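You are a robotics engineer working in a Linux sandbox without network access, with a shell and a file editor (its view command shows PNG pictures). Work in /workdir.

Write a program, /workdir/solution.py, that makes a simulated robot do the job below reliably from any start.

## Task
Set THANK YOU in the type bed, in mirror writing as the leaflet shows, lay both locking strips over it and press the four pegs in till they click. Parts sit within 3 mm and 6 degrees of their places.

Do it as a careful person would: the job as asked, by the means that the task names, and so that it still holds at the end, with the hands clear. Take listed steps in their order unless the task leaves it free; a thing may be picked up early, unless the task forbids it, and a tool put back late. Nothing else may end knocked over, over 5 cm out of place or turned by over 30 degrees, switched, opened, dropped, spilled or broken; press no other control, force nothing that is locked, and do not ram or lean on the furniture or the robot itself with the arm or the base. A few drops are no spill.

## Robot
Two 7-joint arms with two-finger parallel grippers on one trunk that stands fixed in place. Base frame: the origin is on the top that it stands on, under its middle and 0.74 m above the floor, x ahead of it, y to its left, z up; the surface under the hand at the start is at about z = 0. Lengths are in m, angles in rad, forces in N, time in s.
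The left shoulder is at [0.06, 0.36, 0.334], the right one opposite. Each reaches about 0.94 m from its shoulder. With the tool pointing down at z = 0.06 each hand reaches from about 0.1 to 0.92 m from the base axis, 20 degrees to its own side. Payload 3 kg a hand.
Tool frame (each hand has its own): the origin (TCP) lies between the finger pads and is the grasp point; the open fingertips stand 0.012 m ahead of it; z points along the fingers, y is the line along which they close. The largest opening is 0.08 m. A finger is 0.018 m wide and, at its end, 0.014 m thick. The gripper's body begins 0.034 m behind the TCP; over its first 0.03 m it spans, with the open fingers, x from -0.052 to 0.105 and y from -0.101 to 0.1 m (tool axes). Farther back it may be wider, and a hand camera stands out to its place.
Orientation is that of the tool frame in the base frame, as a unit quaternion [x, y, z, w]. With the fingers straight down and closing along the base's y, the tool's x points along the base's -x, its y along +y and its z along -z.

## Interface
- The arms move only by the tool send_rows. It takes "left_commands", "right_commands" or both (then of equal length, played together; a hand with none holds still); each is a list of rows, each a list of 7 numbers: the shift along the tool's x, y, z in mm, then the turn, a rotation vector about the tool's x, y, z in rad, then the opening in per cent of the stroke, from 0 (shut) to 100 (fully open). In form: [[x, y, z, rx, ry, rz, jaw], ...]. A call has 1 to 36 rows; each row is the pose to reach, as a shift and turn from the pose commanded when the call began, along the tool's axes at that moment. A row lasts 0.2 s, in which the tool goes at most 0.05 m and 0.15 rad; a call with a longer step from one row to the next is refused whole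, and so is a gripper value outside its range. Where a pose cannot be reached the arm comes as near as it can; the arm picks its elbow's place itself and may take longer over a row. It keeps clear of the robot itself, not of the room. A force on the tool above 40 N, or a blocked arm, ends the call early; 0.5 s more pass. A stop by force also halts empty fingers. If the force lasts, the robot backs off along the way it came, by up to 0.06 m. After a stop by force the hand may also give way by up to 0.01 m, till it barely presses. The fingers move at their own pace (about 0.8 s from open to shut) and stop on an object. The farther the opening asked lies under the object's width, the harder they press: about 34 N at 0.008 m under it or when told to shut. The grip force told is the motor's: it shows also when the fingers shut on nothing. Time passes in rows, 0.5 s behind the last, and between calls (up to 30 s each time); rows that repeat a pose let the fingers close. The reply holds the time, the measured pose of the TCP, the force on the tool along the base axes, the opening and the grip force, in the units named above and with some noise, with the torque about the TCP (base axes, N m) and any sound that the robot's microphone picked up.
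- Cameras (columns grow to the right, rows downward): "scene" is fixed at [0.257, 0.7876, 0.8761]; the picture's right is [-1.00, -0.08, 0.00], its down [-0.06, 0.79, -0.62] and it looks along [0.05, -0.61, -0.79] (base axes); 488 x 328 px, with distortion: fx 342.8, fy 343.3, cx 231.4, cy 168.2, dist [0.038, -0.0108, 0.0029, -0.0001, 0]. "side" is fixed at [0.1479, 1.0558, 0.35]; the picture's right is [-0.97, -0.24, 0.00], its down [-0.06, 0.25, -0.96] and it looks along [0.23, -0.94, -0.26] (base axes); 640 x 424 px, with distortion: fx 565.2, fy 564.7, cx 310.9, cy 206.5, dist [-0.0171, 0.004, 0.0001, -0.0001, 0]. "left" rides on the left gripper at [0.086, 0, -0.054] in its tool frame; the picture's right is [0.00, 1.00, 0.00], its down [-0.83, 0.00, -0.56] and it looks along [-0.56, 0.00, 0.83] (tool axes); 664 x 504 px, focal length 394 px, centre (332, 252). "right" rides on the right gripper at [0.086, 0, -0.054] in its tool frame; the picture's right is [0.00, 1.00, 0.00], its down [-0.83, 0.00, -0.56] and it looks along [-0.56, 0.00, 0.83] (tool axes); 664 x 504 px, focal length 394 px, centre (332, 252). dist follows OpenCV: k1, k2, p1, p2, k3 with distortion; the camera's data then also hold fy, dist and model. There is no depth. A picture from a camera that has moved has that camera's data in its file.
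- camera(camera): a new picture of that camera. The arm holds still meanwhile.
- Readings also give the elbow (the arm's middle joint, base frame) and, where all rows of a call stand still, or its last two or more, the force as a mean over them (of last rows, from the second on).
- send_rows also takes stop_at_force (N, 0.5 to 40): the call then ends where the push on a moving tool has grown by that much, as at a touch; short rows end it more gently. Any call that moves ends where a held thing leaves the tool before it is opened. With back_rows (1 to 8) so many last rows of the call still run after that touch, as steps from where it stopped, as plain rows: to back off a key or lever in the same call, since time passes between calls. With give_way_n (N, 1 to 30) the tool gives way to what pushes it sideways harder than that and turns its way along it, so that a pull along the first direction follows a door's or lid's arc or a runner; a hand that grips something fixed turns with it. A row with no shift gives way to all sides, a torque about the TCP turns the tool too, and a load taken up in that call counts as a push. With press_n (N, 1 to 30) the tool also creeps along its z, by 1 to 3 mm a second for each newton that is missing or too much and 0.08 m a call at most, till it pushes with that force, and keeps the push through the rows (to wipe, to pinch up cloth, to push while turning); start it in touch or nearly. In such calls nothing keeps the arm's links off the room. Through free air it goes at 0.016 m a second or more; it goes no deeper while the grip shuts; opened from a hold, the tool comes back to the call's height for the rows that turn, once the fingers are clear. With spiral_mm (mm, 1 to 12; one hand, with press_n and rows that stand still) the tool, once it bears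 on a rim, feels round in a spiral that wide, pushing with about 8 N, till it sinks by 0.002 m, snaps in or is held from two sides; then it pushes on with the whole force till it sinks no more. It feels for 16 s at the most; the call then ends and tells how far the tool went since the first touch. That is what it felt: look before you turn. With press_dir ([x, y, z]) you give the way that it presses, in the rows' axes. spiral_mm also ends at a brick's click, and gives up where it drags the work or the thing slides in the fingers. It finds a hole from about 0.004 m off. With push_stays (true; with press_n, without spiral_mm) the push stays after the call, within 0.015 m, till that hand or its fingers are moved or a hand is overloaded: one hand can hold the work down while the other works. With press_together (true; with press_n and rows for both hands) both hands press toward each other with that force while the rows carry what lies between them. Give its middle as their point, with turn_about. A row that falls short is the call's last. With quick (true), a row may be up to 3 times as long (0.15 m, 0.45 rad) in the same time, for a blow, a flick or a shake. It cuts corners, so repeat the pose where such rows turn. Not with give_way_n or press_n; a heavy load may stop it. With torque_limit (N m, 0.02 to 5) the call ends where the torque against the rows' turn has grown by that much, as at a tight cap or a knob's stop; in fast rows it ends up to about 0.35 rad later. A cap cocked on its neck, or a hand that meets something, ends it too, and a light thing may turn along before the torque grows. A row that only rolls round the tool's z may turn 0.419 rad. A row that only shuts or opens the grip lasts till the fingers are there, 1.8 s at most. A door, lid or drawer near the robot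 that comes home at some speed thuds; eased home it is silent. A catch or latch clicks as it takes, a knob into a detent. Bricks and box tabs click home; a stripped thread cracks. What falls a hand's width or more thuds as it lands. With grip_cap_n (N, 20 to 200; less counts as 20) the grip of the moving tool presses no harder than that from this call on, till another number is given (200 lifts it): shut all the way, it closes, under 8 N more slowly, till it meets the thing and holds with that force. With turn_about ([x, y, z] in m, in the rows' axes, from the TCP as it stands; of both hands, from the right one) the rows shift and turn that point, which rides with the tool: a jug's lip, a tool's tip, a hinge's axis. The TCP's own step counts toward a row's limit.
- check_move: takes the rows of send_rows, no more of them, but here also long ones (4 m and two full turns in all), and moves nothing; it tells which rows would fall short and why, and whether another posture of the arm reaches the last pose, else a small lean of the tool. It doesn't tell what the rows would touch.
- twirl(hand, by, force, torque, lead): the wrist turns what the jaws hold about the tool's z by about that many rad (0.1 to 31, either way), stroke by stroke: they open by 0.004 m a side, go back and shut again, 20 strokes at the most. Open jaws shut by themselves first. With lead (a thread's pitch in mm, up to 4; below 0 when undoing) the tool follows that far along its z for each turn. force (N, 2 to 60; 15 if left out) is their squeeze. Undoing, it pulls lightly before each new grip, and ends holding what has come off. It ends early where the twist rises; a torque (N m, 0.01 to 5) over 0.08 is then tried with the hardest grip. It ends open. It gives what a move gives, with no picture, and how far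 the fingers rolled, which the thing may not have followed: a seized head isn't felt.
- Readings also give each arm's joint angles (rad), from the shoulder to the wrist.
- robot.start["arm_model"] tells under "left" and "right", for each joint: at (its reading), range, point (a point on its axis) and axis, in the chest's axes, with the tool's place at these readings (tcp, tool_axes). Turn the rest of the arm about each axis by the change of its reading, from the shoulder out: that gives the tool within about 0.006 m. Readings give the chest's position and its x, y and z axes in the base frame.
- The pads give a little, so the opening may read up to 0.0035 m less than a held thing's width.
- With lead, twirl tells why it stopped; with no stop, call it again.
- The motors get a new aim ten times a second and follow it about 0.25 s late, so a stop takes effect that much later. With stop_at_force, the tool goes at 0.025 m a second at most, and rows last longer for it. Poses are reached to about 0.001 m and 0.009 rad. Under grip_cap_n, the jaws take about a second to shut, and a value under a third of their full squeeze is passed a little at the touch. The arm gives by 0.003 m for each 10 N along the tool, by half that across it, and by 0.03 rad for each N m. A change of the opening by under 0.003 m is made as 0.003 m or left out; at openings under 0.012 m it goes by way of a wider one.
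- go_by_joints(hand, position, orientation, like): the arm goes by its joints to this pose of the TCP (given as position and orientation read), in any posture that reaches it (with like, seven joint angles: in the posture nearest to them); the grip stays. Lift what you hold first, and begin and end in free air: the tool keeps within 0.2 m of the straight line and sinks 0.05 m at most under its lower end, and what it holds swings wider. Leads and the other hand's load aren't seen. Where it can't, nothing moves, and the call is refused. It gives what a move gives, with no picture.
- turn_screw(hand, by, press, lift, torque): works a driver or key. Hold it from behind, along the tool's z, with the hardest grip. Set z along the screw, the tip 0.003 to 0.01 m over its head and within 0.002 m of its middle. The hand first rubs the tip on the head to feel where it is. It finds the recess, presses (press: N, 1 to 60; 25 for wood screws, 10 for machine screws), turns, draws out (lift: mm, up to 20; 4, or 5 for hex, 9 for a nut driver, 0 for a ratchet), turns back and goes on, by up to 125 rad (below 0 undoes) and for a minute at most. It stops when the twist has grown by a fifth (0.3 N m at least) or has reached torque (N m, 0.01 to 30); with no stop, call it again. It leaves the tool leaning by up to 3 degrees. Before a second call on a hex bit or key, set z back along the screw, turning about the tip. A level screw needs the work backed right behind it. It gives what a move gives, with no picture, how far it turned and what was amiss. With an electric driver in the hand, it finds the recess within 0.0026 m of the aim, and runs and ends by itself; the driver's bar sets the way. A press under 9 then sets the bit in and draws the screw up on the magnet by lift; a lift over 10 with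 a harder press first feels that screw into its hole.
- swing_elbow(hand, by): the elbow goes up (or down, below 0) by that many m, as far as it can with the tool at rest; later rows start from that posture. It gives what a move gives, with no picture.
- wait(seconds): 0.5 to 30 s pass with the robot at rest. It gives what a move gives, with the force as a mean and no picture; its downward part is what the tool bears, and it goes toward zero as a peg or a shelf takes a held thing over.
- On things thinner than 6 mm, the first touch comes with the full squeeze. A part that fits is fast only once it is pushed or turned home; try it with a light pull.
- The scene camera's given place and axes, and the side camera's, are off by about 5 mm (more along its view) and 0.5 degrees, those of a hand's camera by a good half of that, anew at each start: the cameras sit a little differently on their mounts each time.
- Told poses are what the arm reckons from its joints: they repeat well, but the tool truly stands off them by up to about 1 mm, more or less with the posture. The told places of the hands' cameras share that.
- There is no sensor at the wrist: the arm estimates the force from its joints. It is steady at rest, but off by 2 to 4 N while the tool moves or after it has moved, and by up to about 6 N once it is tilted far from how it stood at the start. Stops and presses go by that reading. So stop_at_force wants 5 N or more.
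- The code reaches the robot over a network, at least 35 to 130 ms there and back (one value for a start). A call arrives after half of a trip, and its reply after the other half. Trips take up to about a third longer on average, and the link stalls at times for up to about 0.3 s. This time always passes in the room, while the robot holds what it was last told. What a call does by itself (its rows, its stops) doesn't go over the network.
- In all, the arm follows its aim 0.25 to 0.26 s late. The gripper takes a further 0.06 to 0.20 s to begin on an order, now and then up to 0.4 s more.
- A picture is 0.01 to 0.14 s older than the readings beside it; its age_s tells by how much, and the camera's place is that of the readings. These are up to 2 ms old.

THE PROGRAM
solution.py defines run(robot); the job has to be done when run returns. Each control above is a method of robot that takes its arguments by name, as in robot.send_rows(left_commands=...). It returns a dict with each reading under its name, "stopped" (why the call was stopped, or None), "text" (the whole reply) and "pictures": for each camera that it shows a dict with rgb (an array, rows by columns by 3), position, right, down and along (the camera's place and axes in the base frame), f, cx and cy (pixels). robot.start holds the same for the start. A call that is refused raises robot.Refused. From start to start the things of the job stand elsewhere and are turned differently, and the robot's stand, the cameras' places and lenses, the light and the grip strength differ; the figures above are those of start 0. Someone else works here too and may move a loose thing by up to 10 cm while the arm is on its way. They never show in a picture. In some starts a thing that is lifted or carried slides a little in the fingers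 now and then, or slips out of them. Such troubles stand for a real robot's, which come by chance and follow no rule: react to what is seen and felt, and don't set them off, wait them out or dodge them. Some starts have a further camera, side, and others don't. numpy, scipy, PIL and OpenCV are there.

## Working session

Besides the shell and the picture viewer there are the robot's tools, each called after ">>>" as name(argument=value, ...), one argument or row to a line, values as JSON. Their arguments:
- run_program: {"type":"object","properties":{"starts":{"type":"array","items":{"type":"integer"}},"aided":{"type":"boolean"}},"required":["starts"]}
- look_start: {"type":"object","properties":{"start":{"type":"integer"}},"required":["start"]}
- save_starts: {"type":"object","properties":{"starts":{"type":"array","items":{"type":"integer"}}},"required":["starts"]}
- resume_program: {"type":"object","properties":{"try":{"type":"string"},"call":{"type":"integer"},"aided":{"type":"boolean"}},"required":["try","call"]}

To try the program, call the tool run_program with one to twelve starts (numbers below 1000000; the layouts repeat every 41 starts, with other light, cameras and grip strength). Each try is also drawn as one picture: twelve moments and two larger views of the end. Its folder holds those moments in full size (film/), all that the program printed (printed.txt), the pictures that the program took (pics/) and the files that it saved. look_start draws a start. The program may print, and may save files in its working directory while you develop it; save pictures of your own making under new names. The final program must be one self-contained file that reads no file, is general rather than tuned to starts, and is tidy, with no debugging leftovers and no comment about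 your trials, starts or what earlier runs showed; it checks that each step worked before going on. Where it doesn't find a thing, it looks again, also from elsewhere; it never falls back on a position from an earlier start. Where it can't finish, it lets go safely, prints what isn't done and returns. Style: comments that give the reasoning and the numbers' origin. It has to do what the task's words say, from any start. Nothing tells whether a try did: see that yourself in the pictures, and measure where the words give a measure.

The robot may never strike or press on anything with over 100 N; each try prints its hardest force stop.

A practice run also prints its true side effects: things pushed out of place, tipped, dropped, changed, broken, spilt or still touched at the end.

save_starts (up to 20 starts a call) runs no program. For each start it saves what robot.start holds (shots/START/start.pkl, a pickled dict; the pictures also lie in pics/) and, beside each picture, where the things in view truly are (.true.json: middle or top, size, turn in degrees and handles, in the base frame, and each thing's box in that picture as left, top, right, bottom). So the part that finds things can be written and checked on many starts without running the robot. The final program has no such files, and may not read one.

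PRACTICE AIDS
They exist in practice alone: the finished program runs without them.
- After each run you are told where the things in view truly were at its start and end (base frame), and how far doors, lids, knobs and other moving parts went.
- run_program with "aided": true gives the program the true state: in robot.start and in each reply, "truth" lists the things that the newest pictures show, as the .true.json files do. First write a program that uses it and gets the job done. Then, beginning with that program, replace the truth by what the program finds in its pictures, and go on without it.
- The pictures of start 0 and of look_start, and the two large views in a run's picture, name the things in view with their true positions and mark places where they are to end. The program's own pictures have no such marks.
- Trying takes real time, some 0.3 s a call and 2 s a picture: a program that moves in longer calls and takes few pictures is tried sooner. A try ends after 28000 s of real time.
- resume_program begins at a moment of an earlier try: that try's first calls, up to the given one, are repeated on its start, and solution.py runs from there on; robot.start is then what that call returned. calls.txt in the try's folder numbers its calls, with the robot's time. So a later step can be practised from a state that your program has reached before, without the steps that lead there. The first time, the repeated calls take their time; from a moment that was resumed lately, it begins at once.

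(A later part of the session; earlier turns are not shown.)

```bash
cd /workdir && cat src/p3_vision.py
```

```text
# ---------------------------------------------------------------- what the things look like

def hues(rgb):
    """Log ratios red/green and green/blue: they hardly change with light and shade.
    The added 12 keeps the grain of dark pixels down."""
    logs = np.log(rgb + 12)
    return logs[..., 0] - logs[..., 1], logs[..., 1] - logs[..., 2]


# How much of each colour a pair of hues has. Wood lies between (0.1, 0.15) and (0.5, 0.6),
# letters near (1.1, 0.15), pink (0.55, -0.1), green (-0.9, 0.1), brass (0.4, 1.2), grey (0, 0).
COLOURS = {"red": (1, -0.75), "pink": (1, -1.4), "green": (-1, 0), "brass": (0, 1),
           "wood": (0.7, 0.7), "grey": (-0.7, -0.7)}


def colour(rgb, name):
    if name == "dark":
        return -np.log(rgb.mean(-1) + 12)
    (first, second), weights = hues(rgb), COLOURS[name]
    return weights[0] * first + weights[1] * second


def coloured(rgb, name):
    """The pixels that have a part's colour."""
    amount = colour(rgb, name)
    if name == "brass":   # warm light takes the wood close to brass, so compare with the wood
        mask = amount > np.median(amount[amount > min(0.15, amount.mean())]) + 0.25
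    elif name == "pink":
        mask = (amount > 0.25) & (hues(rgb)[1] < 0.08)
    else:
        mask = amount > {"red": 0.27, "green": 0.35}[name]
    return cv2.morphologyEx(mask.astype(np.uint8), cv2.MORPH_CLOSE, np.ones((3, 3))) > 0


# A shape is a union of convex pieces (arrays of corners) that stands out by one colour.
Shape = namedtuple("Shape", "colour pieces")


def corners_of(box):
    return apply(box.pose, list(itertools.product(*np.outer(box.half + box.pad, (-1, 1)))))


def arc(angles, middle, height):
    return [(np.cos(a), middle + height * np.sin(a)) for a in np.radians(angles)]


# Middle lines of the mirrored letters, in half widths and half heights. E and L are spares.
LETTER_HALF, STROKE_RADIUS = np.array([6.7 * MM, 8.7 * MM]), 1.55 * MM
STROKES = {
    "T": [[(-1, 1), (1, 1)], [(0, 1), (0, -1)]],
    "H": [[(-1, -1), (-1, 1)], [(1, -1), (1, 1)], [(-1, 0), (1, 0)]],
    "A": [[(-1, -1), (0, 1), (1, -1)], [(-0.7, -0.42), (0.7, -0.42)]],
    "N": [[(-1, 1), (-1, -1), (1, 1), (1, -1)]],
    "K": [[(1, -1), (1, 1)], [(1, -0.15), (-0.9, 1)], [(0.3, 0.2), (-1, -1)]],
    "Y": [[(-1, 1), (0, 0), (1, 1)], [(0, 0), (0, -1)]],
    "O": [arc(range(0, 361, 30), 0, 1)],
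    "U": [[(-1, 1), *arc(range(180, 361, 30), -0.3, 0.7), (1, 1)]],
    "E": [[(-0.85, 1), (1, 1), (1, -1), (-0.85, -1)], [(1, 0), (-0.47, 0)]],
    "L": [[(0.9, 1), (0.9, -1), (-0.8, -1)]],
}
HALF_TURN_ALIKE = ("H", "N", "O", "long", "short")


def letter_shape(letter):
    return Shape("red", [np.vstack([disc(STROKE_RADIUS, (BODY[2], BLOCK_TOP), *LETTER_HALF * end, 12)
                                    for end in ends])
                         for line in STROKES[letter] for ends in zip(line, line[1:])])


def strip_shape(row):
    """Two rails, a bar between each two windows, and two end plates with round corners.
    Only the top face: the walls are too dark to show their colour."""
    heights, end, corner = [STRIP_THICK], STRIP_LENGTH[row] / 2, 4 * MM
    middles, rail = [x for x, _ in pocket_places(row)], (STRIP_WIDTH - WINDOW[1]) / 2
    pieces = [slab((PITCH - WINDOW[0], STRIP_WIDTH - MM), heights, x + PITCH / 2)
              for x in middles[:-1]]
    for sign in (-1, 1):
        pieces.append(slab((2 * middles[-1] + PITCH, rail), heights, 0,
                           sign * (STRIP_WIDTH - rail) / 2))
        pieces.append(np.vstack(
            [slab((0, STRIP_WIDTH), heights, sign * (middles[-1] + WINDOW[0] / 2))]
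            + [disc(corner, heights, sign * (end - corner), y * (STRIP_WIDTH / 2 - corner), 12)
               for y in (-1, 1)]))
    return Shape("green" if row == "long" else "pink", pieces)


BEVEL = 1.3 * MM
SHAPES = {name: letter_shape(name) for name in STROKES} | {row: strip_shape(row) for row in ROW_Y}
SHAPES["peg"] = Shape("brass", [
    np.vstack([disc(HEAD_RADIUS, (0, PEG_HALF - BEVEL)), disc(HEAD_RADIUS - BEVEL, [PEG_HALF])]),
    np.vstack([disc(SHANK_RADIUS, (MM, BEVEL - PEG_HALF)),
               disc(SHANK_RADIUS - BEVEL, [-PEG_HALF])])])
BLOCK_WOOD = Shape("wood", [   # the foot has a 2 mm chamfer that leads it into its pocket
    np.vstack([slab(FOOT, (2 * MM, FOOT[2])), slab(np.array(FOOT) - 4 * MM, [0])]),
    np.vstack([slab(BODY, (MM, BODY[2] - BEVEL)), slab(np.array(BODY) - 2 * BEVEL, [BODY[2]])])])
BED_SHAPES = [Shape("dark", [slab(POCKET_SIZE, [BED_TOP], *place[:2, 3])
                             for place in LETTER_PLACE.values()]),
              Shape("brass", [disc(SOCKET_RADII[1], (BED_TOP, SOCKET_TOP), *place[:2, 3])
                              for place in PEG_PLACES])]
LEAFLET_SHAPE = Shape("grey", [apply(turn("x", -LEAFLET_LEAN),
                                     slab((LEAFLET_WIDTH, 0), (0.002, 0.3)))])


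# ---------------------------------------------------------------- pictures

class View:
    """A picture from a hand's camera."""

    def __init__(self, picture, arm):
        self.rgb = cv2.GaussianBlur(picture["rgb"].astype(np.float32), (0, 0), 0.7)
        self.arm, self.tool, self.fingers = arm, arm.pose, arm.fingers()
        self.focal = picture["f"]
        self.centre = np.array([picture["cx"], picture["cy"]]) - 0.5   # as an array index
        self.told = shift(*picture["position"])
        axes = np.array([picture["right"], picture["down"], picture["along"]]).T
        self.told[:3, :3] = Rotation.from_matrix(axes).as_matrix()

    @property
    def pose(self):
        return self.told @ self.arm.mount

    def pixels(self, local):
        """Where points given in the camera's frame appear."""
        return self.focal * local[..., :2] / np.maximum(local[..., 2:], 1e-3) + self.centre

    def project(self, points):
        return self.pixels(apply(inverse(self.pose), points))

    def ground(self, pixels, height):
        """The points at this height that these pixels show; far off, above the horizon."""
        pose, offsets = self.pose, (np.atleast_2d(pixels) - self.centre) / self.focal
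        rays = np.c_[offsets, np.ones(len(offsets))] @ pose[:3, :3].T
        return pose[:3, 3] + rays * (height - pose[2, 3]) / np.minimum(rays[:, 2:], -0.05)

    def distance(self, point):
        return np.linalg.norm(point - self.pose[:3, 3])

    def sample(self, image, pixels):
        return cv2.remap(image, pixels.astype(np.float32), None, cv2.INTER_LINEAR,
                         borderMode=cv2.BORDER_REPLICATE)

    def paint(self, pieces, grow=0):
        """A mask of convex pieces given in the base frame."""
        mask = np.zeros(self.rgb.shape[:2], np.uint8)
        for piece in pieces:
            hull = cv2.convexHull(np.clip(self.project(piece), -1e4, 1e4).astype(np.float32))
            cv2.fillConvexPoly(mask, np.round(hull * 16).astype(np.int32), 1, shift=4)
        return cv2.dilate(mask, np.ones((2 * grow + 1,) * 2, np.uint8)) > 0

    @cached_property
    def hidden(self):
        """The fingers and the picture's rim."""
        mask = self.paint(self.fingers, grow=5)
        mask[:4] = mask[-4:] = mask[:, :4] = mask[:, -4:] = True
        return mask

    def clear(self, pixels, hidden=None):
        """Which of these pixels are in the picture and not covered."""
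        hidden = self.hidden if hidden is None else hidden
        index = np.clip(np.round(pixels), 0, np.array(hidden.shape[::-1]) - 1).astype(int)
        return ~hidden[index[..., 1], index[..., 0]]

    def blobs(self, mask, height, areas):
        """Patches of the mask whose area, if they lie at this height, is in the given range:
        their pixels and the points that those show."""
        count, labels, stats, middles = cv2.connectedComponentsWithStats(
            (mask & ~self.hidden).astype(np.uint8))
        for label in np.flatnonzero(stats[1:, cv2.CC_STAT_AREA] >= 8) + 1:
            distance = self.distance(self.ground(middles[label], height)[0])
            # A pixel near the picture's rim takes in a smaller angle.
            pixel_area = self.focal / np.linalg.norm([*middles[label] - self.centre, self.focal]) ** 3
            if areas[0] < stats[label, cv2.CC_STAT_AREA] * pixel_area * distance ** 2 < areas[1]:
                left, top, width, rows = stats[label, :4]
                pixels = np.argwhere(labels[top:top + rows, left:left + width] == label)
                pixels = pixels[:, ::-1] + [left, top]
                yield pixels, self.ground(pixels, height)


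# ---------------------------------------------------------------- fitting outlines

def outline(view, pieces, pose):
    """Points of a shape that lie on its outline in the picture, and the outward directions
    there. The pose is the shape's in the camera's frame."""
    points, normals, owners, sides = [], [], [], []
    for number, piece in enumerate(pieces):
        local = apply(pose, piece)
        if local[:, 2].min() < 0.02:
            continue
        pixels = view.pixels(local)
        ring = cv2.convexHull(pixels.astype(np.float32), returnPoints=False)[:, 0]
        following = np.roll(ring, -1)
        runs = pixels[following] - pixels[ring]
        lengths = np.linalg.norm(runs, axis=1) + 1e-9
        outward = runs[:, ::-1] * [1, -1] / lengths[:, None]
        ends = np.cumsum(lengths)
        marks = np.arange(0.5, ends[-1], np.clip(ends[-1] / 40, 2, 7))
        side = np.searchsorted(ends, marks)
        share = 1 - (ends[side] - marks) / lengths[side]
        points.append(piece[ring[side]] + share[:, None] * (piece[following] - piece[ring])[side])
        normals.append(outward[side])
        owners.append(np.full(len(side), number))
        sides.append((number, outward, (outward * pixels[ring]).sum(1)))
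    if not points:
        return np.zeros((0, 3)), np.zeros((0, 2))
    points, normals, owners = np.vstack(points), np.vstack(normals), np.concatenate(owners)
    beside = view.pixels(apply(pose, points)) + 1.5 * normals
    keep = np.ones(len(points), bool)
    for number, outward, levels in sides:
        keep &= (owners == number) | ((beside @ outward.T - levels).max(1) > 0)
    return points[keep], normals[keep]


def find_edges(view, shape, pose, reach, hidden):
    """Look across the outline, up to `reach` pixels each way, for where the colour ends.
    Returns the points, their directions, the edges' pixels and whether each was found."""
    points, normals = outline(view, shape.pieces, pose)
    pixels = view.pixels(apply(pose, points))
    visible = view.clear(pixels, hidden)
    points, normals, pixels = points[visible], normals[visible], pixels[visible]
    if not len(points):
        return points, normals, pixels, np.zeros(0, bool)
    steps = np.arange(-reach - 3, reach + 3.1, 0.5)
    profiles = view.sample(view.rgb, pixels[:, None] + steps[:, None] * normals[:, None])
    drops = -2 * gaussian_filter1d(colour(profiles, shape.colour), 1.6, axis=1, order=1)
    peaks = (drops >= np.roll(drops, 1, 1)) & (drops >= np.roll(drops, -1, 1))
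    best = (drops * peaks * (abs(steps) <= reach) * np.exp(-0.5 * (steps / reach) ** 2)).argmax(1)
    each = np.arange(len(points))
    found = (drops[each, best] > 0.025) & (abs(steps[best]) <= reach)
    # Log colours put a blurred edge too far to the dark side; plain values place it fairly.
    slopes = gaussian_filter1d(profiles, 1.6, axis=1, order=1)
    strength = (slopes * slopes[each, best][:, None]).sum(2)
    best = (strength * (abs(steps - steps[best, None]) <= 1)).argmax(1).clip(1, len(steps) - 2)
    before, at, after = (strength[each, best + k] for k in (-1, 0, 1))
    fraction = (0.5 * (before - after) / np.minimum(before - 2 * at + after, -1e-9)).clip(-1, 1)
    return points, normals, pixels + (steps[best] + 0.5 * fraction)[:, None] * normals, found


# agreement: the share of the visible outline that lies on an edge; seen: its length in points.
Fit = namedtuple("Fit", "pose agreement seen")


def adjust(views, shapes, placing, spread, reach, covering=()):
    """Least squares for the numbers that placing(numbers, view) turns into the thing's pose in
    the camera's frame. They start at 0 and are expected within `spread`. The search narrows
    from `reach` (m) down to 2 pixels. Returns the numbers, the agreement and the points seen."""
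    spread = np.asarray(spread, float)
    free, numbers = np.flatnonzero(spread), np.zeros(len(spread))
    hidden = [view.hidden | view.paint(covering, 3) if len(covering) else view.hidden
              for view in views]
    for share in (1, 0.6, 0.3, 0.15, 0):
        edges = []
        for view, mask in zip(views, hidden):
            pose = placing(numbers, view)
            per_metre = view.focal / np.linalg.norm(pose[:3, 3])
            width = max(2.0, round(share * reach * per_metre))
            parts = zip(*(find_edges(view, shape, pose, width, mask) for shape in shapes))
            edges.append((view, *map(np.concatenate, parts), width, per_metre))
        found = np.concatenate([edge[4] for edge in edges])
        widths, scales = (np.concatenate([np.full(len(edge[4]), edge[k]) for edge in edges])
                          for k in (5, 6))
        if found.sum() < 8:
            return numbers, 0.0, len(found)

        def misses(numbers):
            return np.concatenate([
                ((view.pixels(apply(placing(numbers, view), points)) - pixels) * normals).sum(1)
                for view, points, normals, pixels, *_ in edges])

        miss = misses(numbers)
        slopes = np.array([(misses(numbers + 1e-5 * np.eye(len(spread))[k]) - miss) / 1e-5
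                           for k in free]).T
        step = np.zeros(len(free))
        for _ in range(5):
            # Neighbouring points err alike, so each counts as if it were off by 1.5 pixels.
            weights = found / (1 + ((miss + slopes @ step) / (0.3 * widths)) ** 2) / 1.5 ** 2
            step = -np.linalg.solve(slopes.T * weights @ slopes + np.diag(spread[free] ** -2.0),
                                    slopes.T * weights @ miss + numbers[free] / spread[free] ** 2)
        numbers[free] += step
    close = abs(misses(numbers)) < np.maximum(1.0, 0.35 * MM * scales)
    return numbers, (found & close).mean(), len(found)


ON_TABLE = (0.01, 0.01, 0, 0, 0, 0.3)


def fit(views, shapes, pose, spread=ON_TABLE, reach=3 * MM, axes=None, covering=()):
    """Refine a pose. Its shifts and turns count along the given axes, or the base's."""
    frame = np.eye(4) if axes is None else axes.copy()
    frame[:3, 3] = pose[:3, 3]
    rest = inverse(frame) @ pose
    cameras = {view: inverse(view.pose) @ frame for view in views}
    twist, agreement, seen = adjust(
        views, shapes, lambda twist, view: cameras[view] @ from_twist(twist) @ rest,
        spread, reach, covering)
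    return Fit(frame @ from_twist(twist) @ rest, agreement, seen)


def best_fit(fits):
    return max(fits, key=lambda fit: fit.agreement, default=Fit(None, 0.0, 0))


def fit_bed_near(view, bed):
    """The rows of pockets have many false fits, so several starts are tried."""
< truncated lines 306-323 >
...kets = np.array([place[:3, 3] for place in PEG_PLACES])
    sightings = [(view, view.project(apply(fit_bed_near(view, bed).pose, sockets)))
                 for view in views]
    rough = least_squares(misses, np.zeros(12), x_scale=spread, loss="soft_l1").x
    fine, agreement, seen = adjust(views, BED_SHAPES, lambda more, view: placing(rough + more, view),
                                   spread, 3 * MM)
    arm.mount = arm.mount @ from_twist((rough + fine)[:6])
    return Fit(bed @ from_twist((rough + fine)[6:]), agreement, seen)


# ---------------------------------------------------------------- finding things

def rectangle(points):
    """Pose (x along the long side) and size of the smallest rectangle round these points."""
    (x, y), size, angle = cv2.minAreaRect((points[:, :2] / MM).astype(np.float32))
    return flat(x * MM, y * MM, (angle + 90 * (size[1] > size[0])) * DEG), np.sort(size)[::-1] * MM


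def find_bed(view):
    """A grey patch of the bed's size that has its pockets and sockets."""
    grey = (colour(view.rgb, "wood") < 0.1) & (colour(view.rgb, "green") < 0.35)
    grey &= view.rgb.mean(2) < 190
    grey = cv2.morphologyEx(grey.astype(np.uint8), cv2.MORPH_OPEN, np.ones((3, 3))) > 0
    fits = []
    for _, points in view.blobs(grey, BED_TOP, (0.008, 0.045)):
        pose, size = rectangle(points)
        if (abs(size - BED_SIZE) < 0.045).all():
            fits += [fit_bed_near(view, pose @ turn("z", half)) for half in (0, np.pi)]
    return best_fit(fit for fit in fits if fit.seen > 200)


def find_leaflet(views, bed):
    """The leaflet stands beyond the bed and faces it: search for pale paper on wood."""
    along = np.linspace(-0.195, 0.195, 14)
    rim = [(x, 0, 0.009, x, -0.012, 0) for x in along]
    rim += [(s * 0.203, 0, z, s * 0.225, 0, z) for s in (-1, 1) for z in (0.02, 0.04, 0.06)]
    lean = turn("x", -LEAFLET_LEAN)
    pairs = np.stack([apply(lean, np.array(rim)[:, :3]), np.array(rim)[:, 3:]], axis=1)
    pairs[len(along):, 1] = apply(lean, pairs[len(along):, 1])
    poses = np.array([bed @ flat(x, y, yaw * DEG) for x in np.arange(-0.25, 0.251, 0.01)
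                      for y in np.arange(0.14, 0.4, 0.006) for yaw in range(-12, 13, 2)])
    points = np.einsum("nij,pj->npi", poses[:, :3, :3], pairs.reshape(-1, 3)) + poses[:, None, :3, 3]
    scores = np.zeros(len(poses))
    for view in views:
        pixels = view.project(points)
        wood = view.sample(colour(view.rgb, "wood").clip(0.1, 0.3), pixels).reshape(len(poses), -1, 2)
        visible = view.clear(pixels).reshape(len(poses), -1, 2).all(2)
        scores += ((wood[..., 1] - wood[..., 0]) * visible).sum(1)
    return fit(views, [LEAFLET_SHAPE], poses[scores.argmax()], reach=8 * MM)


def find_rack(views):
    """Four dark holes in wood, 40 mm apart, in a row."""
    for view in views:
        light = view.rgb.mean(2)
        around = cv2.medianBlur(view.rgb.astype(np.uint8), 31).astype(np.float32)
        dark = (light < 0.5 * around.mean(2)) & (colour(around, "wood") > 0.15)
        holes = np.array([points.mean(0)[:2] for _, points
                          in view.blobs(dark, RACK_SIZE[2], (20 * MM ** 2, 110 * MM ** 2))])
        for a, b in itertools.combinations(holes, 2):
            if (abs(np.linalg.norm(b - a) - 120 * MM) < 4 * MM
                    and cdist([a + (b - a) / 3, b + (a - b) / 3], holes).min(1).max() < 3 * MM):
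                return flat(*(a + b) / 2, np.arctan2(*(b - a)[::-1]))
    return None


PATCH = np.stack(np.meshgrid(*[np.arange(-16, 16.1, 0.8) * MM] * 2), axis=-1)


def unit_rows(rows):
    rows = rows - rows.mean(-1, keepdims=True)
    return rows / (np.linalg.norm(rows, axis=-1, keepdims=True) + 1e-9)


@cache
def letter_templates():
    """Each letter at every 6 degrees on PATCH, centred on its ink: letters, the blocks' poses
    on the patch, and the pictures as unit rows."""
    letters, poses, rows, grid = [], [], [], PATCH.reshape(-1, 2)
    for letter, lines in STROKES.items():
        ink = np.vstack([np.linspace(a, b, 24) for line in lines for a, b in zip(line, line[1:])])
        ink = ink * LETTER_HALF
        middle = grid[cdist(grid, ink).min(1) < STROKE_RADIUS].mean(0)
        for yaw in np.arange(0, 360, 6) * DEG:
            pose = turn("z", yaw) @ shift(*-middle)
            inked = ink @ pose[:2, :2].T + pose[:2, 3]
            letters.append(letter)
            poses.append(pose)
            rows.append((0.5 + (STROKE_RADIUS - cdist(grid, inked).min(1)) / (2 * MM)).clip(0, 1))
    return letters, poses, unit_rows(np.array(rows))


Sighting = namedtuple("Sighting", "name pose agreement distance")


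def sight_blocks(view):
    red = colour(view.rgb, "red")
    letters, poses, templates = letter_templates()
    height = BLOCK_TOP - MM
    for _, points in view.blobs(coloured(view.rgb, "red"), height, (35 * MM ** 2, 330 * MM ** 2)):
        middle = points.mean(0)
        if np.linalg.norm(points - middle, axis=1).max() > 19 * MM:
            continue
        patch = view.project(middle + np.dstack([PATCH, 0 * PATCH[..., 0]]))
        likeness = templates @ unit_rows(view.sample(red.clip(0.05, 0.7), patch).ravel())
        ranked = np.argsort(-likeness)
        rivals = [next(k for k in ranked if letters[k] == letter)
                  for letter in list(dict.fromkeys(letters[k] for k in ranked[:40]))[:2]]
        fits = [(letters[k], fit([view], [SHAPES[letters[k]]], shift(*middle[:2]) @ poses[k],
                                 reach=1.5 * MM), likeness[k])
                for k in rivals if likeness[k] > max(0.55, likeness.max() - 0.08)]
        if fits:
            letter, found, _ = max(fits, key=lambda each: each[1].agreement + each[2])
            yield letter, found


def sight_strips(view):
    for row in ROW_Y:
        mask = coloured(view.rgb, SHAPES[row].colour)
        for _, points in view.blobs(mask, STRIP_THICK, (0.0012, 0.008)):
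            pose, size = rectangle(points)
            missing = STRIP_LENGTH[row] - size[0]
            if -0.018 < missing < 0.45 * STRIP_LENGTH[row] and abs(size[1] - STRIP_WIDTH) < 0.018:
                # One end may be hidden or out of the picture.
                yield row, best_fit(fit([view], [SHAPES[row]], pose @ shift(x), reach=4 * MM)
                                    for x in (0, -missing / 2, missing / 2))


def sight_pegs(view):
    """A peg lies on its head's rim with its axis level, or stands on its head."""
    mask = coloured(view.rgb, "brass")
    # The peg's outline has its middle 3.5 mm inside the head.
    rests = [turn("z", yaw) @ turn("y", np.pi / 2) @ shift(z=-3.5 * MM)
             for yaw in np.arange(0, 360, 15) * DEG] + [shift(z=3 * MM) @ turn("x", np.pi)]
    for pixels, points in view.blobs(mask, HEAD_RADIUS, (90 * MM ** 2, 520 * MM ** 2)):
        poses = [shift(*points.mean(0)) @ rest for rest in rests]

        def overlap(pose):
            hulls = [cv2.convexHull(view.project(apply(pose, piece)).astype(np.float32))
                     for piece in SHAPES["peg"].pieces]
            corner = pixels.min(0) - 20
            drawn = np.zeros((np.ptp(pixels, axis=0) + 41)[::-1], np.uint8)
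            for hull in hulls:
                cv2.fillConvexPoly(drawn, np.round(hull - corner).astype(np.int32), 1)
            shared = drawn[tuple((pixels - corner).T[::-1])].sum()
            return shared / (drawn.sum() + len(pixels) - shared)

        yield "peg", best_fit(fit([view], [SHAPES["peg"]], pose, reach=2.5 * MM)
                              for pose in sorted(poses, key=overlap)[-2:])


def in_plain_view(view, name, pose):
    """A part that is cut off may pass for another. Half of a strip is enough, though."""
    points = apply(pose, np.vstack(SHAPES[name].pieces))
    return view.clear(view.project(points)).mean() > (0.45 if name in ROW_Y else 0.97)


def sight_parts(view, table):
    """The loose parts that a picture shows resting on the table. Prints on the leaflet and the
    wall are told by the line of sight, and so is what is in the bed."""
    tall, sightings = Obstacles(table.tall_solids()), []
    # True fits agree along over three quarters of the outline, a little less for shiny pegs.
    for finder, least in ((sight_blocks, 0.75), (sight_strips, 0.62), (sight_pegs, 0.6)):
        for name, found in finder(view):
            place = found.pose[:3, 3] + [0, 0, BLOCK_TOP * (name in STROKES)]
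            line = as_spheres(np.linspace(place, view.pose[:3, 3], 80)[2:], -7 * MM)
            over_bed = apply(inverse(table.bed), view.ground(view.project(place), place[2] + 0.012))
            if (found.agreement > least and view.distance(place) < 0.52 and tall.gap(line) > 0
                    and in_plain_view(view, name, found.pose)
                    and (abs(over_bed[0, :2]) > np.array(BED_SIZE) / 2).any()):
                sightings.append(Sighting(name, found.pose, found.agreement, view.distance(place)))
    return sightings


# ---------------------------------------------------------------- finding a fallen part

def stray_colour(view, name, table):
    """Two masks: the part's colour where no known thing accounts for it, and what can't be
    judged because a known thing of a like colour is in the way."""
    like = {"peg": ["peg"], "long": []}.get(name, [*STROKES, "short"])
    pieces = [apply(part.pose, piece) for part in table.parts if part.name in like
              for piece in SHAPES[part.name].pieces]
    pieces.append(corners_of(leaflet_solids(table.leaflet)[0]))
    if name == "peg":
        pieces += [apply(table.bed, piece) for piece in BED_SHAPES[1].pieces]
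    in_front = [piece for piece in pieces if apply(inverse(view.pose), piece)[:, 2].min() > 0.01]
    masked = view.hidden | view.paint(in_front, grow=5)
    return coloured(view.rgb, SHAPES[name].colour) & ~masked, masked


def stray_spots(view, name, table):
    """Pixels at the middles of patches that could be this part, the largest patch first."""
    tall, least = Obstacles(table.tall_solids()), {"peg": 70, "long": 900, "short": 600}.get(name, 8)
    patches = view.blobs(stray_colour(view, name, table)[0], 0.02, (least * MM ** 2, 0.008))
    return [pixels.mean(0) for pixels, points in sorted(patches, key=lambda each: -len(each[0]))
            if view.distance(points.mean(0)) < 0.6
            and tall.gap(as_spheres(np.linspace(points.mean(0), view.pose[:3, 3], 60))) > 0]


def search_pose(views, name, spot, table):
    """The pose of a part that may lie any way up and on anything, from pictures taken all round
    it. The first picture has it at the pixel `spot`."""
    random, shape = np.random.default_rng(0), SHAPES[name]
    sizes = np.array([np.linalg.norm(np.ptp(piece, axis=0)) for piece in shape.pieces])
    chosen = random.choice(len(sizes), 120, p=sizes / sizes.sum())
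    cloud = np.array([random.dirichlet((1, 1)) @ random.choice(shape.pieces[k], 2) for k in chosen])
    span = np.linalg.norm(cloud - cloud.mean(0), axis=1).max()
    masks = [stray_colour(view, name, table) for view in views]

    def near(view, mask, point, radius):
        pixels = np.argwhere(mask)[:, ::-1]
        reach = radius * view.focal / view.distance(point)
        return pixels[np.linalg.norm(pixels - view.project(point), axis=1) < reach]

    # Its height is where the other pictures have most of the colour.
    middle = max((views[0].ground(spot, height)[0] for height in np.arange(0, 0.08, 0.003)),
                 key=lambda point: sum(len(near(view, mask, point, 0.8 * span))
                                       for view, (mask, _) in zip(views, masks)))
    evidence = []
    for view, (mask, masked) in zip(views, masks):
        pixels = near(view, mask, middle, 1.7 * span)
        to_colour = cv2.distanceTransform((~mask).astype(np.uint8), cv2.DIST_L2, 3)
        evidence.append((view, to_colour * ~masked, len(pixels),
                         random.choice(pixels, 30) if len(pixels) else pixels))
    solid_points = Part(name, None).points()

    def misfit(poses):
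        """How far the shape is from the colour and the colour from the shape, in m."""
        points = cloud @ poses[:, :3, :3].transpose(0, 2, 1) + poses[:, None, :3, 3]
        lowest = (poses[:, 2, :3] @ solid_points.T).min(1) + poses[:, 2, 3]
        total = np.maximum(-3 * MM - lowest, 0)
        for view, to_colour, count, samples in evidence:
            scale, pixels = view.distance(middle) / view.focal, view.project(points)
            shown = np.ones(pixels.shape[:2], bool)
            if name in STROKES:   # seen from behind, the body hides most of its letter
                eye = ((view.pose[:3, 3] - poses[:, None, :3, 3]) @ poses[:, :3, :3])
                share = (cloud[:, 2] - BODY[2]) / np.maximum(cloud[:, 2] - eye[..., 2], 1e-6)
                crossing = cloud[:, :2] + share[..., None] * (eye[..., :2] - cloud[:, :2])
                shown = (abs(crossing) > np.array(BODY[:2]) / 2 - BEVEL / 2).any(-1)
            limit = span / 3
            total += (np.minimum(view.sample(to_colour, pixels) * scale, limit) * shown).mean(1)
            if count:
                pixels = np.where(shown[..., None], pixels, 1e4).astype(np.float32)
                squares = ((pixels ** 2).sum(2)[..., None] - 2 * pixels @ samples.T.astype(np.float32)
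                           ).min(1) + (samples ** 2).sum(1)
                total += (np.minimum(np.sqrt(abs(squares)) * scale, limit).mean(1)
                          * min(1.0, count * scale ** 2 / (0.8 * span ** 2)))
        return total

    def placed(turns, middles):
        poses = np.tile(np.eye(4), (len(middles), 1, 1))
        poses[:, :3, :3] = turns.as_matrix()
        poses[:, :3, 3] = middles - turns.apply(cloud.mean(0))
        return poses

    # 4000 attitudes are some 15 degrees apart; the best are then improved by ever smaller jolts.
    poses = placed(Rotation.from_quat(random.normal(size=(4000, 4))), np.tile(middle, (4000, 1)))
    costs = np.concatenate([misfit(some) for some in np.split(poses, 8)])
    results = []
    for pose in poses[np.argsort(costs)[:16]]:
        for jolt in 0.8 ** np.arange(12):
            steps = jolt * random.normal(size=(40, 6)) * (np.arange(40) > 0)[:, None]
            tries = placed(Rotation.from_rotvec(0.2 * steps[:, :3]) * Rotation.from_matrix(pose[:3, :3]),
                           apply(pose, cloud.mean(0)) + span / 5 * steps[:, 3:])
            costs = misfit(tries)
            pose = tries[costs.argmin()]
        results.append((costs.min(), pose))
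    results.sort(key=lambda result: result[0])
    fits = []
    for cost, pose in results:
        facing = [view for view in views if name not in STROKES
                  or pose[:3, 2] @ (view.pose[:3, 3] - middle) > 0.15 * view.distance(middle)]
        if facing and cost < 1.3 * results[0][0]:
            fits.append(fit(facing, [shape], pose, (3 * MM,) * 3 + (0.15,) * 3, 2.5 * MM))
    return best_fit(fits)
```

```bash
cd /workdir && cat src/p4_plan.py
```

```text
# ---------------------------------------------------------------- choosing grasps

# hold: which end the pads take. "top" and "bottom" come along the part's axis, "upper" and
# "lower" from the side; those four leave the other end free for the other hand.
# tool: the tool's pose in the part's frame; square: the same without any slant.
Grasp = namedtuple("Grasp", "hold tool square width")

# The TCP's height on the part's axis, and the part's size there. The pads reach 12 mm ahead and
# 9 mm to the side, so each hold stays 1.5 to 4 mm from the next step in the part or the table.
HEAD, SHANK = (2 * HEAD_RADIUS,) * 2, (2 * SHANK_RADIUS,) * 2
HOLDS = {
    "block": {"top": (30 * MM, BODY), "upper": (26 * MM, BODY),
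              "bottom": (0, FOOT), "lower": (5 * MM, FOOT)},
    "peg": {"top": (14.5 * MM, HEAD), "upper": (10.5 * MM, HEAD),
            "bottom": (-14.5 * MM, SHANK), "lower": (-11 * MM, SHANK)},
    "strip": {"top": (14 * MM, (None, STRIP_WIDTH))},
}
HOLD_PITCH = {"top": 0, "upper": np.pi / 2, "bottom": np.pi, "lower": -np.pi / 2}
OPPOSITE = {"lower": "top", "bottom": "upper"}
HOVER = 0.052           # from a grasp to where the fingertips clear all blocks


@cache
def grasps(kind):
    """Square grasps, and slanted ones that keep the hand's body off something tall."""
    slants = {"block": [(0, 0), (15, 0), (-12, 0), (30, 0), (42, 0)],
              "peg": [(0, 0), (15, 0), (-12, 0), (30, 0), (42, 0)],
              "strip": [(0, 0), (0, 6), (0, -6), (20, 0), (0, 12), (0, -12), (35, 0)]}[kind]
    yaws = {"block": range(0, 360, 90), "peg": range(0, 360, 10), "strip": (0, 180)}[kind]
    offsets = (0, -0.03, 0.03, -0.06, 0.06) if kind == "strip" else (0,)
    result = []
    for (hold, (height, size)), yaw, x in itertools.product(HOLDS[kind].items(), yaws, offsets):
        square = tool_pose((x, 0, height), yaw * DEG, HOLD_PITCH[hold])
        if hold in ("upper", "lower"):
            square = square @ shift(z=-5 * MM)   # the fingertips end 2 mm above the table
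        for pitch, roll in np.radians(slants if hold in ("top", "upper") else slants[:1]):
            # A slanted finger's corner reaches lower, so the hand stays back by as much.
            back = (FINGER_TIP * (np.cos(pitch) - 1) + 9 * MM * abs(np.sin(pitch))
                    + 0.02 * abs(roll))
            tool = square @ shift(z=-back) @ turn("y", pitch) @ turn("x", roll)
            result.append(Grasp(hold, tool, square, size[yaw % 180 == 0]))
    return result


def lean(tool):
    """The angle by which the fingers are off straight down."""
    return np.arccos(np.clip(-tool[2, 2], -1, 1))


def slant(grasp):
    return np.arccos(np.clip(grasp.tool[:3, 2] @ grasp.square[:3, 2], -1, 1))


def alike(part, place):
    """The poses in which a part counts as being at its place."""
    turns = 12 if part.kind == "peg" else 2 if part.name in HALF_TURN_ALIKE else 1
    return [place @ turn("z", 2 * np.pi * k / turns) for k in range(turns)]


class Planner:
    """Finds grasps and poses that the arms can reach without touching anything else."""

    def __init__(self, job, part, place):
        self.arms, self.table, self.part, self.place = job.arms, job.table, part, place
        top = solid(np.eye(4), (4.0, 4.0, -MM), -1.0)
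        self.obstacles = Obstacles(self.table.solids(without=[part]) + [top])

    def room(self, arm, tool, opening):
        """The least clearance at this pose and on the way in; negative if it is no good."""
        hand = hand_spheres(opening)
        room = self.obstacles.gap(moved_spheres(tool, hand))
        for back in (0, HOVER / 2, HOVER):
            pose = tool @ shift(z=-back)
            joints = arm.model.posture(pose) if room > 1.5 * MM else None
            if joints is None:
                return -1.0
            room = min(room, arm.gap(self.obstacles, hand, pose, joints))
        return room - 1.5 * MM

    def strain(self, arm, tool):
        """Lower for the poses that an arm takes with ease."""
        bearing, radius, _, twist, *_ = arm.model.polar(tool)
        return 3 * lean(tool) + 0.1 * abs(twist) + 0.1 * abs(bearing) + abs(radius - 0.45)

    def setting(self, arm, grasp):
        """The place, turned as suits, that this arm can bring the part to in this grasp."""
        # Across their other side, blocks leave no room for the fingers between them.
        if grasp.hold != "top" or slant(grasp) > 0.01 or grasp.width == BODY[0]:
            return None
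        places = alike(self.part, self.place)
        if self.part.kind == "peg":   # the fingers best close across the row
            ease = [abs((place @ grasp.tool)[0, 1]) for place in places]
        else:
            ease = [0] * len(places)
        ranked = sorted(range(len(places)), key=lambda k: ease[k] + 0.1 * self.strain(
            arm, arm.bed @ places[k] @ grasp.tool))
        return next((places[k] for k in ranked
                     if self.room(arm, arm.bed @ places[k] @ grasp.tool, grasp.width + 7 * MM) > 0),
                    None)

    def leads_on(self, arm, grasp):
        """Whether the part need not be put down again after this grasp."""
        return grasp.hold in OPPOSITE or self.setting(arm, grasp) is not None

    def pickings(self, pose, most_lean=48 * DEG):
        """(arm, grasp) that suit a part at this pose, the easiest first; not yet tested."""
        choices = [(arm, grasp) for grasp in grasps(self.part.kind) for arm in self.arms
                   if max(lean(pose @ grasp.tool), lean(pose @ grasp.square)) < most_lean]
        return sorted(choices, key=lambda choice: self.strain(choice[0], pose @ choice[1].tool)
                      + 5 * abs(choice[1].tool[0, 3]) * (self.part.kind == "strip"))

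    def can_pick(self, arm, grasp, pose, spare=0.0):
        tool = pose @ grasp.tool
        for bad_arm, bad_tool in self.part.bad_grasps:
            distance, angle = apart(tool, bad_tool)
            if arm is bad_arm and distance < 0.01 and angle < 0.12:
                return False
        return self.room(arm, tool, grasp.width + JAW_ROOM + spare) > 0

    def picking(self):
        """The best (arm, grasp) for the part where it lies."""
        pose, fallback = self.part.pose, None
        for arm, grasp in self.pickings(pose):
            if self.can_pick(arm, grasp, pose):
                if self.leads_on(arm, grasp):
                    return arm, grasp
                fallback = fallback or (arm, grasp)
        if fallback is None:
            raise Setback(f"no hand can get at {self.part}")
        return fallback

    def resting(self, arm):
        """A free spot for the held part, from which it can be taken on to its place."""
        square = arm.grasp.square
        points = apply(tool_pose((0, 0, 0)) @ inverse(square), self.part.points())
        height = -points[:, 2].min()
        # Round the bed, on the robot's side of the leaflet: there is nothing but parts there.
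        front = (inverse(self.table.bed) @ self.table.leaflet)[1, 3] - 0.05
        spots = [(self.table.bed @ shift(x, y))[:2, 3] for x in np.arange(-0.33, 0.34, 0.03)
                 for y in np.arange(front, -0.2, -0.03)]
        spots.sort(key=lambda spot: np.linalg.norm(spot - arm.pose[:2, 3]))
        others = Obstacles(self.table.solids(without=[self.part]))
        for clearance in (0.03, 0.015):
            for spot in spots:
                if others.gap(as_spheres([(*spot, 0.01)], 0.009 + clearance)) < 0:
                    continue
                for yaw in heading(self.table.bed) + np.arange(8) * np.pi / 4:
                    pose = tool_pose((*spot, height), yaw) @ inverse(square)
                    if (others.gap(as_spheres(apply(pose, self.part.points()))) > clearance
                            and self.room(arm, pose @ inverse(arm.in_hand), arm.width + 0.02) > 0
                            and any(self.can_pick(*choice, pose, 0.01) and self.leads_on(*choice)
                                    for choice in self.pickings(pose, 0.02))):
                        return pose
        raise Setback(f"there is no free spot for {self.part}")

    def meeting(self, giver):
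        """The giver's pose and the taker's grasp for a handover. The hands form a V, back to
        back, which leaves their cameras on the outside."""
        taker, hold = giver.other, OPPOSITE[giver.grasp.hold]
        facing = turn("y", np.pi / 2) @ turn("z", np.pi)
        grasp = min((each for each in grasps(self.part.kind) if each.hold == hold),
                    key=lambda each: apart(giver.in_hand @ each.tool, facing)[1] + slant(each))
        bed = Obstacles([solid(self.table.bed, (*BED_SIZE, 1.0))])
        places = [(x, y, z, yaw) for z in (0.11, 0.17, 0.24) for yaw in (0, -20, 20, -40)
                  for x in (0.42, 0.38, 0.34, 0.46, 0.3, 0.26) for y in (0, -0.07, 0.07, 0.14)]
        # A part that falls here should not fall into the bed.
        places.sort(key=lambda place: bed.gap(as_spheres([place[:3]])) < 0.03)
        hand, obstacles = hand_spheres(0.04), giver.travel_obstacles()
        for *place, yaw in places:
            giving = tool_pose(place, (yaw - 90 * giver.outward) * DEG, -45 * DEG)
            taking = giving @ giver.in_hand @ grasp.tool
            stands = [(arm, tool @ shift(z=-back)) for back in (0, 0.07)
                      for arm, tool in ((giver, giving), (taker, taking))]
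            if all((joints := arm.model.posture(pose)) is not None
                   and arm.gap(obstacles, hand, pose, joints) > 15 * MM for arm, pose in stands):
                return giving, grasp
        raise Setback("there is no room for the hands to meet")
```

```bash
cd /workdir && cat src/p5_job.py
```

```text
# ---------------------------------------------------------------- the job

STEPS = ([(letter, LETTER_PLACE[letter]) for letter in "THANKYOU"] + list(STRIP_PLACE.items())
         + [("peg", place) for place in PEG_PLACES])
# From 0.38 m a picture takes in 0.64 by 0.48 m; these cover what the arms can reach of the table.
SURVEY_POINTS = [(0.38, -0.45, 0), (0.15, -0.15, 0), (0.4, -0.15, 0), (0.4, 0.15, 0),
                 (0.15, 0.15, 0), (0.38, 0.47, 0)]


class Job:
    def __init__(self, robot):
        self.robot, self.reply = robot, robot.start
        self.arms = [Arm(self, side) for side in SIDES]
        self.table = Table(stand_solids([arm.model.shoulder for arm in self.arms]))

    def call(self, control, **arguments):
        self.reply = getattr(self.robot, control)(**arguments)
        return self.reply

    # -- looking

    def first_look(self, arm):
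        """The hand goes up and toward its own shoulder, which is safe in an unknown room,
        and turns its camera on the middle of the table."""
        start = arm.model.polar(arm.pose, arm.joints)
        above = np.array([start[0], 0.34, 0.42, start[3], 0, 0])
        place = arm.model.from_polar(above)[:3, 3]
        x, y = np.array([0.4, 0.05]) - place[:2]
        slant = np.arctan2(np.hypot(x, y) + 0.07, 0.5)   # the camera is 0.07 back and 0.5 up
        aimed = arm.model.polar(tool_pose(place, np.arctan2(y, x), LOOK_DOWN - slant - 0.1))
        poses = arm.model.sweep(start, above) + arm.model.sweep(above, aimed)
        arm.follow(poses)
        return arm.look()

    def look_at(self, point, distance, arms=None, pitches=(34, 15, 55, 0, 70), yaws=None):
        """A picture with this point near its middle. At a pitch of 34 degrees the camera looks
        straight down; the first pitch and yaw that give a free view are taken."""
        point = np.asarray(point, float)
        if arms is None:
            arms = sorted(self.arms, key=lambda arm: -arm.outward * point[1])
        tall = Obstacles(self.table.tall_solids())
        for pitch, arm in itertools.product(pitches, arms):
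            obstacles, hand = arm.travel_obstacles(), arm.hand()
            x, y = point[:2] - arm.model.shoulder[:2]
            for yaw in yaws or np.arctan2(y, x) + DEG * np.array([0, 45, -45, 90, -90, 135, -135]):
                tool = tool_pose(point, yaw, pitch * DEG)
                # The point is aimed a little above the picture's middle, away from the fingers.
                ray = (tool @ CAMERA_IN_TOOL)[:3, :3] @ [0, -0.12, 0.993]
                tool[:3, 3] -= distance * ray + tool[:3, :3] @ CAMERA_IN_TOOL[:3, 3]
                sight = as_spheres(point - np.arange(0.05, distance, 0.02)[:, None] * ray, 0.008)
                joints = arm.model.posture(tool)
                if (joints is None or arm.gap(obstacles, hand, tool, joints) < 0.012
                        or tall.gap(sight) < 0 or not arm.route(tool, obstacles)):
                    continue
                arm.travel(tool, keep_free=sight + [0, 0, 0, 0.04])
                return arm.look()
        return None

    def find_work_place(self):
        """Find the bed and the leaflet, and calibrate both cameras on the bed."""
        table, views = self.table, [self.first_look(arm) for arm in self.arms]
        bed = best_fit(find_bed(view) for view in views)
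        if bed.agreement < 0.6:
            raise Setback("the type bed is not in sight")
        table.bed = bed.pose
        table.leaflet = find_leaflet(views, table.bed).pose
        middle, along = table.bed[:3, 3] + [0, 0, BED_TOP], heading(table.bed)
        for arm in self.arms:
            # From above, and from both ends of the rows as the hand will work there.
            close = [self.look_at(middle, 0.3, [arm])]
            close += [self.look_at(middle, 0.19, [arm], (0, 15), [yaw, yaw + 0.4, yaw - 0.4])
                      for yaw in (along, along + np.pi)]
            close = [view for view in close if view]
            bed = calibrate(arm, close + [view for view in views if view.arm is arm], table.bed)
            if bed.agreement < 0.7:
                raise Setback(f"the {arm.side} camera could not be calibrated")
            arm.bed = table.bed = bed.pose
            views += close
        return views

    def note(self, view, but=None):
        """Bring the list of parts up to date from a picture; parts named `but` are left out."""
        parts = self.table.parts
        for name, pose, _, distance in sight_parts(view, self.table):
            if name == but:
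                continue

            def away(part):
                return np.linalg.norm(part.pose[:2, 3] - pose[:2, 3])

            if name == "peg":
                # A block's shaded side can look like brass.
                if any(part.kind == "block" and away(part) < 0.028 for part in parts):
                    continue
                known = [part for part in parts if part.name == name and away(part) < 0.017]
            else:
                known = [part for part in parts if part.name == name]
            if not known:
                parts.append(Part(name, pose, distance))
            for part in known[:1]:
                fixed = part.placed or any(arm.held is part for arm in self.arms)
                if not fixed and (distance < part.seen_from + 0.02 or away(part) > 8 * MM):
                    part.pose, part.seen_from = pose, distance
        return view

    def survey(self, views=()):
        """Look over all of the table that the parts can be on."""
        views = list(views)
        views += [self.look_at(point, 0.38) for point in SURVEY_POINTS]
        views = [view for view in views if view]
        self.table.leaflet = fit(views, [LEAFLET_SHAPE], self.table.leaflet, reach=8 * MM).pose
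        self.table.rack = find_rack(views[::-1])
        for view in views:
            self.note(view)

    def search(self, name, around=None):
        """Look for a part that has fallen or was moved: round its last place, then everywhere,
        from above and then aslant."""
        near = [] if around is None else [(*around[:2], 0)]
        looks = [(point, 0.3, (34, 15, 55, 0), None) for point in near]
        looks += [(point, 0.3, (0, 15), [yaw, yaw + 0.5, yaw - 0.5])
                  for point in near for yaw in np.arange(3) * 2 * np.pi / 3]
        looks += [(point, 0.38, pitches, None)
                  for pitches in ((34, 15, 55, 0), (0, 60)) for point in SURVEY_POINTS]
        tried = []
        for point, distance, pitches, yaws in looks:
            view = self.look_at(point, distance, None, pitches, yaws)
            for spot in stray_spots(self.note(view, but=name), name, self.table)[:3] if view else []:
                rough = view.ground(spot, 0.02)[0]
                if any(np.linalg.norm(rough - earlier) < 0.025 for earlier in tried):
                    continue
                tried.append(rough)
                views = [view] + self.look_round(rough, view.arm)
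                found = search_pose(views, name, spot, self.table)
                if found.agreement > 0.55:
                    self.table.parts.append(Part(name, found.pose, 0.2))
                    return self.table.parts[-1]
        raise Setback(f"{Part(name, None)} is nowhere to be seen")

    def look_round(self, point, arm):
        """Close pictures from four sides, as far as they can be had, and one from above."""
        x, y = point[:2] - arm.model.shoulder[:2]
        views = [self.look_at(point, 0.2, [arm, arm.other], (-8, 8), [yaw, yaw + 0.35, yaw - 0.35])
                 for yaw in np.arctan2(y, x) + DEG * np.array([-135, -45, 45, 135])]
        return [view for view in views + [self.look_at(point, 0.2, [arm, arm.other])] if view]

    def is_set(self, view, name, place):
        """Whether the picture shows such a part at this place in the bed. One that stands 3 mm
        too high is seen about as far to the side."""
        home = self.measure_bed(view.arm, view) @ place
        covering = [corners_of(box) for part in self.table.parts
                    if part.placed and part.kind == "block" and name not in STROKES
                    for box in part.solids(pad=MM)[1:]]
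        found = fit([view], [SHAPES[name]._replace(pieces=SHAPES[name].pieces[:1])
                             if name == "peg" else SHAPES[name]],
                    home, (0.005, 0.005, 0, 0, 0, 0.05), 2.5 * MM, covering=covering)
        return found.agreement > 0.55 and apart(found.pose, home)[0] < 2.5 * MM

    def inspect(self):
        """Look at the bed and return the steps that are not done."""
        views = [self.look_at(self.table.bed[:3, 3] + [0, 0, 0.03], 0.24)]
        return [name for name, place in STEPS
                if not any(self.is_set(view, name, place) for view in views)]

    # -- taking and giving

    def pick(self, part, place):
        """Take the part up; returns the arm that holds it."""
        looked = None
        for _ in range(5):
            arm, grasp = Planner(self, part, place).picking()
            distance, angle = apart(arm.pose, part.pose @ grasp.tool @ shift(z=-HOVER))
            if arm is looked and distance < 8 * MM and angle < 0.25:
                break
            arm.opening = grasp.width + JAW_ROOM
            arm.travel(part.pose @ grasp.tool @ shift(z=-HOVER))
            self.measure(arm.look(), part)
            looked = arm
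        else:
            raise Setback(f"{part} does not keep still")
        tool = part.pose @ grasp.tool
        above = tool @ shift(z=-HOVER)
        if not arm.allows([above, tool]):
            part.bad_grasps.append((arm, tool))
            raise Setback(f"the robot would not reach {part} that way")
        arm.opening = grasp.width + JAW_ROOM
        arm.move(above)
        stopped = arm.move(tool @ shift(z=-MM), stop_at_force=10)
        if not stopped:
            arm.settle(tool)
        if stopped or not arm.grip(part, grasp, inverse(arm.pose) @ part.pose):
            arm.move(above)
            part.bad_grasps.append((arm, tool))
            if not part.on_table():
                raise Lost(part, tool[:3, 3], "was missed")
            raise Setback(f"the {arm.side} hand missed {part}")
        part.bad_grasps = []
        arm.move(arm.pose @ shift(z=-HOVER), step=0.02)
        return arm

    def measure(self, view, part):
        """Find a part again from close by."""
        expected = part.pose
        # A fallen part has just been measured from all sides, which is better than from one.
        self.note(view, but=None if part.on_table() else part.name)
        if part.pose is expected and part.on_table():
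            found = fit([view], [SHAPES[part.name]], expected, reach=4 * MM)
            if found.agreement < 0.55:
                raise Lost(part, expected[:3, 3], "is no longer where it was")
            part.pose, part.seen_from = found.pose, view.distance(expected[:3, 3])

    def hand_over(self, giver, place):
        """The other hand takes the part's free end, which turns it by a right angle."""
        taker, part = giver.other, giver.held
        giving, grasp = Planner(self, part, place).meeting(giver)
        giver.travel(giving)
        pose, views = giver.pose @ giver.in_hand, []
        taker.opening = grasp.width + JAW_ROOM + 4 * MM
        taker.travel(pose @ grasp.tool @ shift(z=-0.065), past_other=True)
        for back in (0.03, 0.0):
            views.append(taker.look())
            found = fit(views, [SHAPES[part.name]], pose, (0.003,) * 3 + (0.05, 0.05, 0.001), 4 * MM,
                        axes=pose, covering=giver.fingers())
            if found.agreement > 0.5:
                pose = found.pose
            stopped = taker.move(pose @ grasp.tool @ shift(z=-back), stop_at_force=10)
        if stopped or not taker.grip(part, grasp, inverse(taker.pose) @ pose):
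            taker.move(taker.pose @ shift(z=-0.065))
            raise Setback(f"the {taker.side} hand missed {part} in the other")
        giver.release()
        giver.move(giver.pose @ shift(z=-0.07))
        return taker

    def put_down(self, arm, place):
        """Lay the held part on the table, where it can be taken anew."""
        part = arm.held
        rest = Planner(self, part, place).resting(arm)
        tool = rest @ inverse(arm.in_hand)
        arm.travel(shift(z=HOVER) @ tool)
        self.measure_held(arm, self.note(arm.look()), over_bed=False)
        tool = rest @ inverse(arm.in_hand)
        arm.move(shift(z=6 * MM) @ tool, stop_at_force=8)
        arm.move(shift(z=-0.5 * MM) @ tool, step=1.5 * MM, stop_at_force=6)
        part.pose, part.seen_from = rest, np.inf
        arm.release()
        arm.move(arm.pose @ shift(z=-HOVER))

    # -- setting

    def measure_held(self, arm, view, over_bed=True):
        """The pads fix a part across the jaws; it can still slide and swivel between them."""
        part = arm.held
        spread = (4 * MM, 0.5 * MM, 3 * MM, 0.01, 0.12, 0.01)
        shapes = [SHAPES[part.name]] + [BLOCK_WOOD] * (part.kind == "block" and over_bed)
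        fits = [fit([view], shapes, view.tool @ shift(z=slid) @ arm.in_hand, spread,
                    3 * MM, axes=view.tool) for slid in (0, 5 * MM)]
        found = best_fit(fits)
        if found.agreement > 0.5:
            arm.in_hand = inverse(view.tool) @ found.pose
        return found.agreement > 0.5

    def measure_bed(self, arm, view):
        """The bed as this picture has it: the arm's own error cancels out against it."""
        covering = [corners_of(box) for part in self.table.parts
                    if part.placed or part is arm.held
                    for box in part.solids(view.tool @ arm.in_hand if part is arm.held else None)]
        found = fit([view], BED_SHAPES, arm.bed, (MM, MM, 0, 0, 0, 0.003), 2.5 * MM,
                    covering=covering)
        return found.pose if found.agreement > 0.6 and found.seen > 60 else arm.bed

    def set_part(self, arm, place):
        """Lower the held part into its place and let go."""
        part, bed = arm.held, arm.bed
        # How far above its place a part first meets something: the pocket's rim, the tops of
        # the letters, the strip's top.
        depth = {"block": POCKET_DEPTH, "strip": BLOCK_TOP - FOOT[2], "peg": PEG_HALF}[part.kind]
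        high = BED_TOP - POCKET_DEPTH + BLOCK_TOP + 0.014 - apply(place, part.points())[:, 2].min()

        def tool(lift):
            return bed @ shift(z=lift) @ place @ inverse(arm.in_hand)

        arm.travel(tool(high))
        self.measure_held(arm, arm.look())
        for _ in range(3):
            arm.move(tool(depth + 3.5 * MM), stop_at_force=8)
            view = arm.look()
            self.measure_held(arm, view)
            bed = self.measure_bed(arm, view)
            arm.settle(tool(depth + 3 * MM))
            down = [float(v) for v in -arm.pose[2, :3]]
            if part.kind == "strip":
                arm.move(tool(-0.5 * MM), step=1.5 * MM, stop_at_force=7)
            if (arm.pose[2, 3] - tool(0)[2, 3]) > 3 * MM:
                arm.send([arm.pose] * 5, press_n=10 if part.kind != "peg" else 28, spiral_mm=4,
                         press_dir=down)
            if (arm.pose[2, 3] - tool(0)[2, 3]) < 4 * MM:
                break
        else:
            arm.move(tool(high))
            raise Setback(f"{part} does not go in")
        part.pose, part.placed = self.table.bed @ place, True
        arm.release(7 * MM)
        arm.move(shift(z=0.04) @ arm.pose, step=0.02)
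        if not self.is_set(arm.look(), part.name, place):
            part.placed = False
            raise Lost(part, part.pose[:3, 3], "did not stay in its place")

    def bring(self, name, place):
        """Take one part from wherever it lies to its place."""
        lost_at, reason = None, None
        for _ in range(10):
            try:
                arm = next((arm for arm in self.arms if arm.held), None)
                if arm is None:
                    loose = [part for part in self.table.parts
                             if part.name == name and not part.placed]
                    if lost_at is not None or not loose:
                        around, lost_at = lost_at, None
                        loose = [self.search(name, around)]
                    arm = self.pick(min(loose, key=lambda part: part.seen_from), place)
                if arm.grasp.hold in OPPOSITE:
                    arm = self.hand_over(arm, place)
                turned = Planner(self, arm.held, place).setting(arm, arm.grasp)
                if turned is not None:
                    return self.set_part(arm, turned)
                self.put_down(arm, place)
            except Lost as lost:
                self.table.parts.remove(lost.part)
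                lost_at, reason = lost.place, lost
            except Setback as setback:
                reason = setback
        raise Setback(f"{Part(name, None)} is not in its place ({reason})")

    def do(self):
        views = self.find_work_place()
        self.survey(views)
        for name, place in STEPS:
            if not self.table.part_at(name, place):
                self.bring(name, place)
        print(self.inspect())
        for arm in self.arms:
            arm.park()


def run(robot):
    try:
        Job(robot).do()
    except Setback as setback:
        print(f"Not done: {setback}")
```

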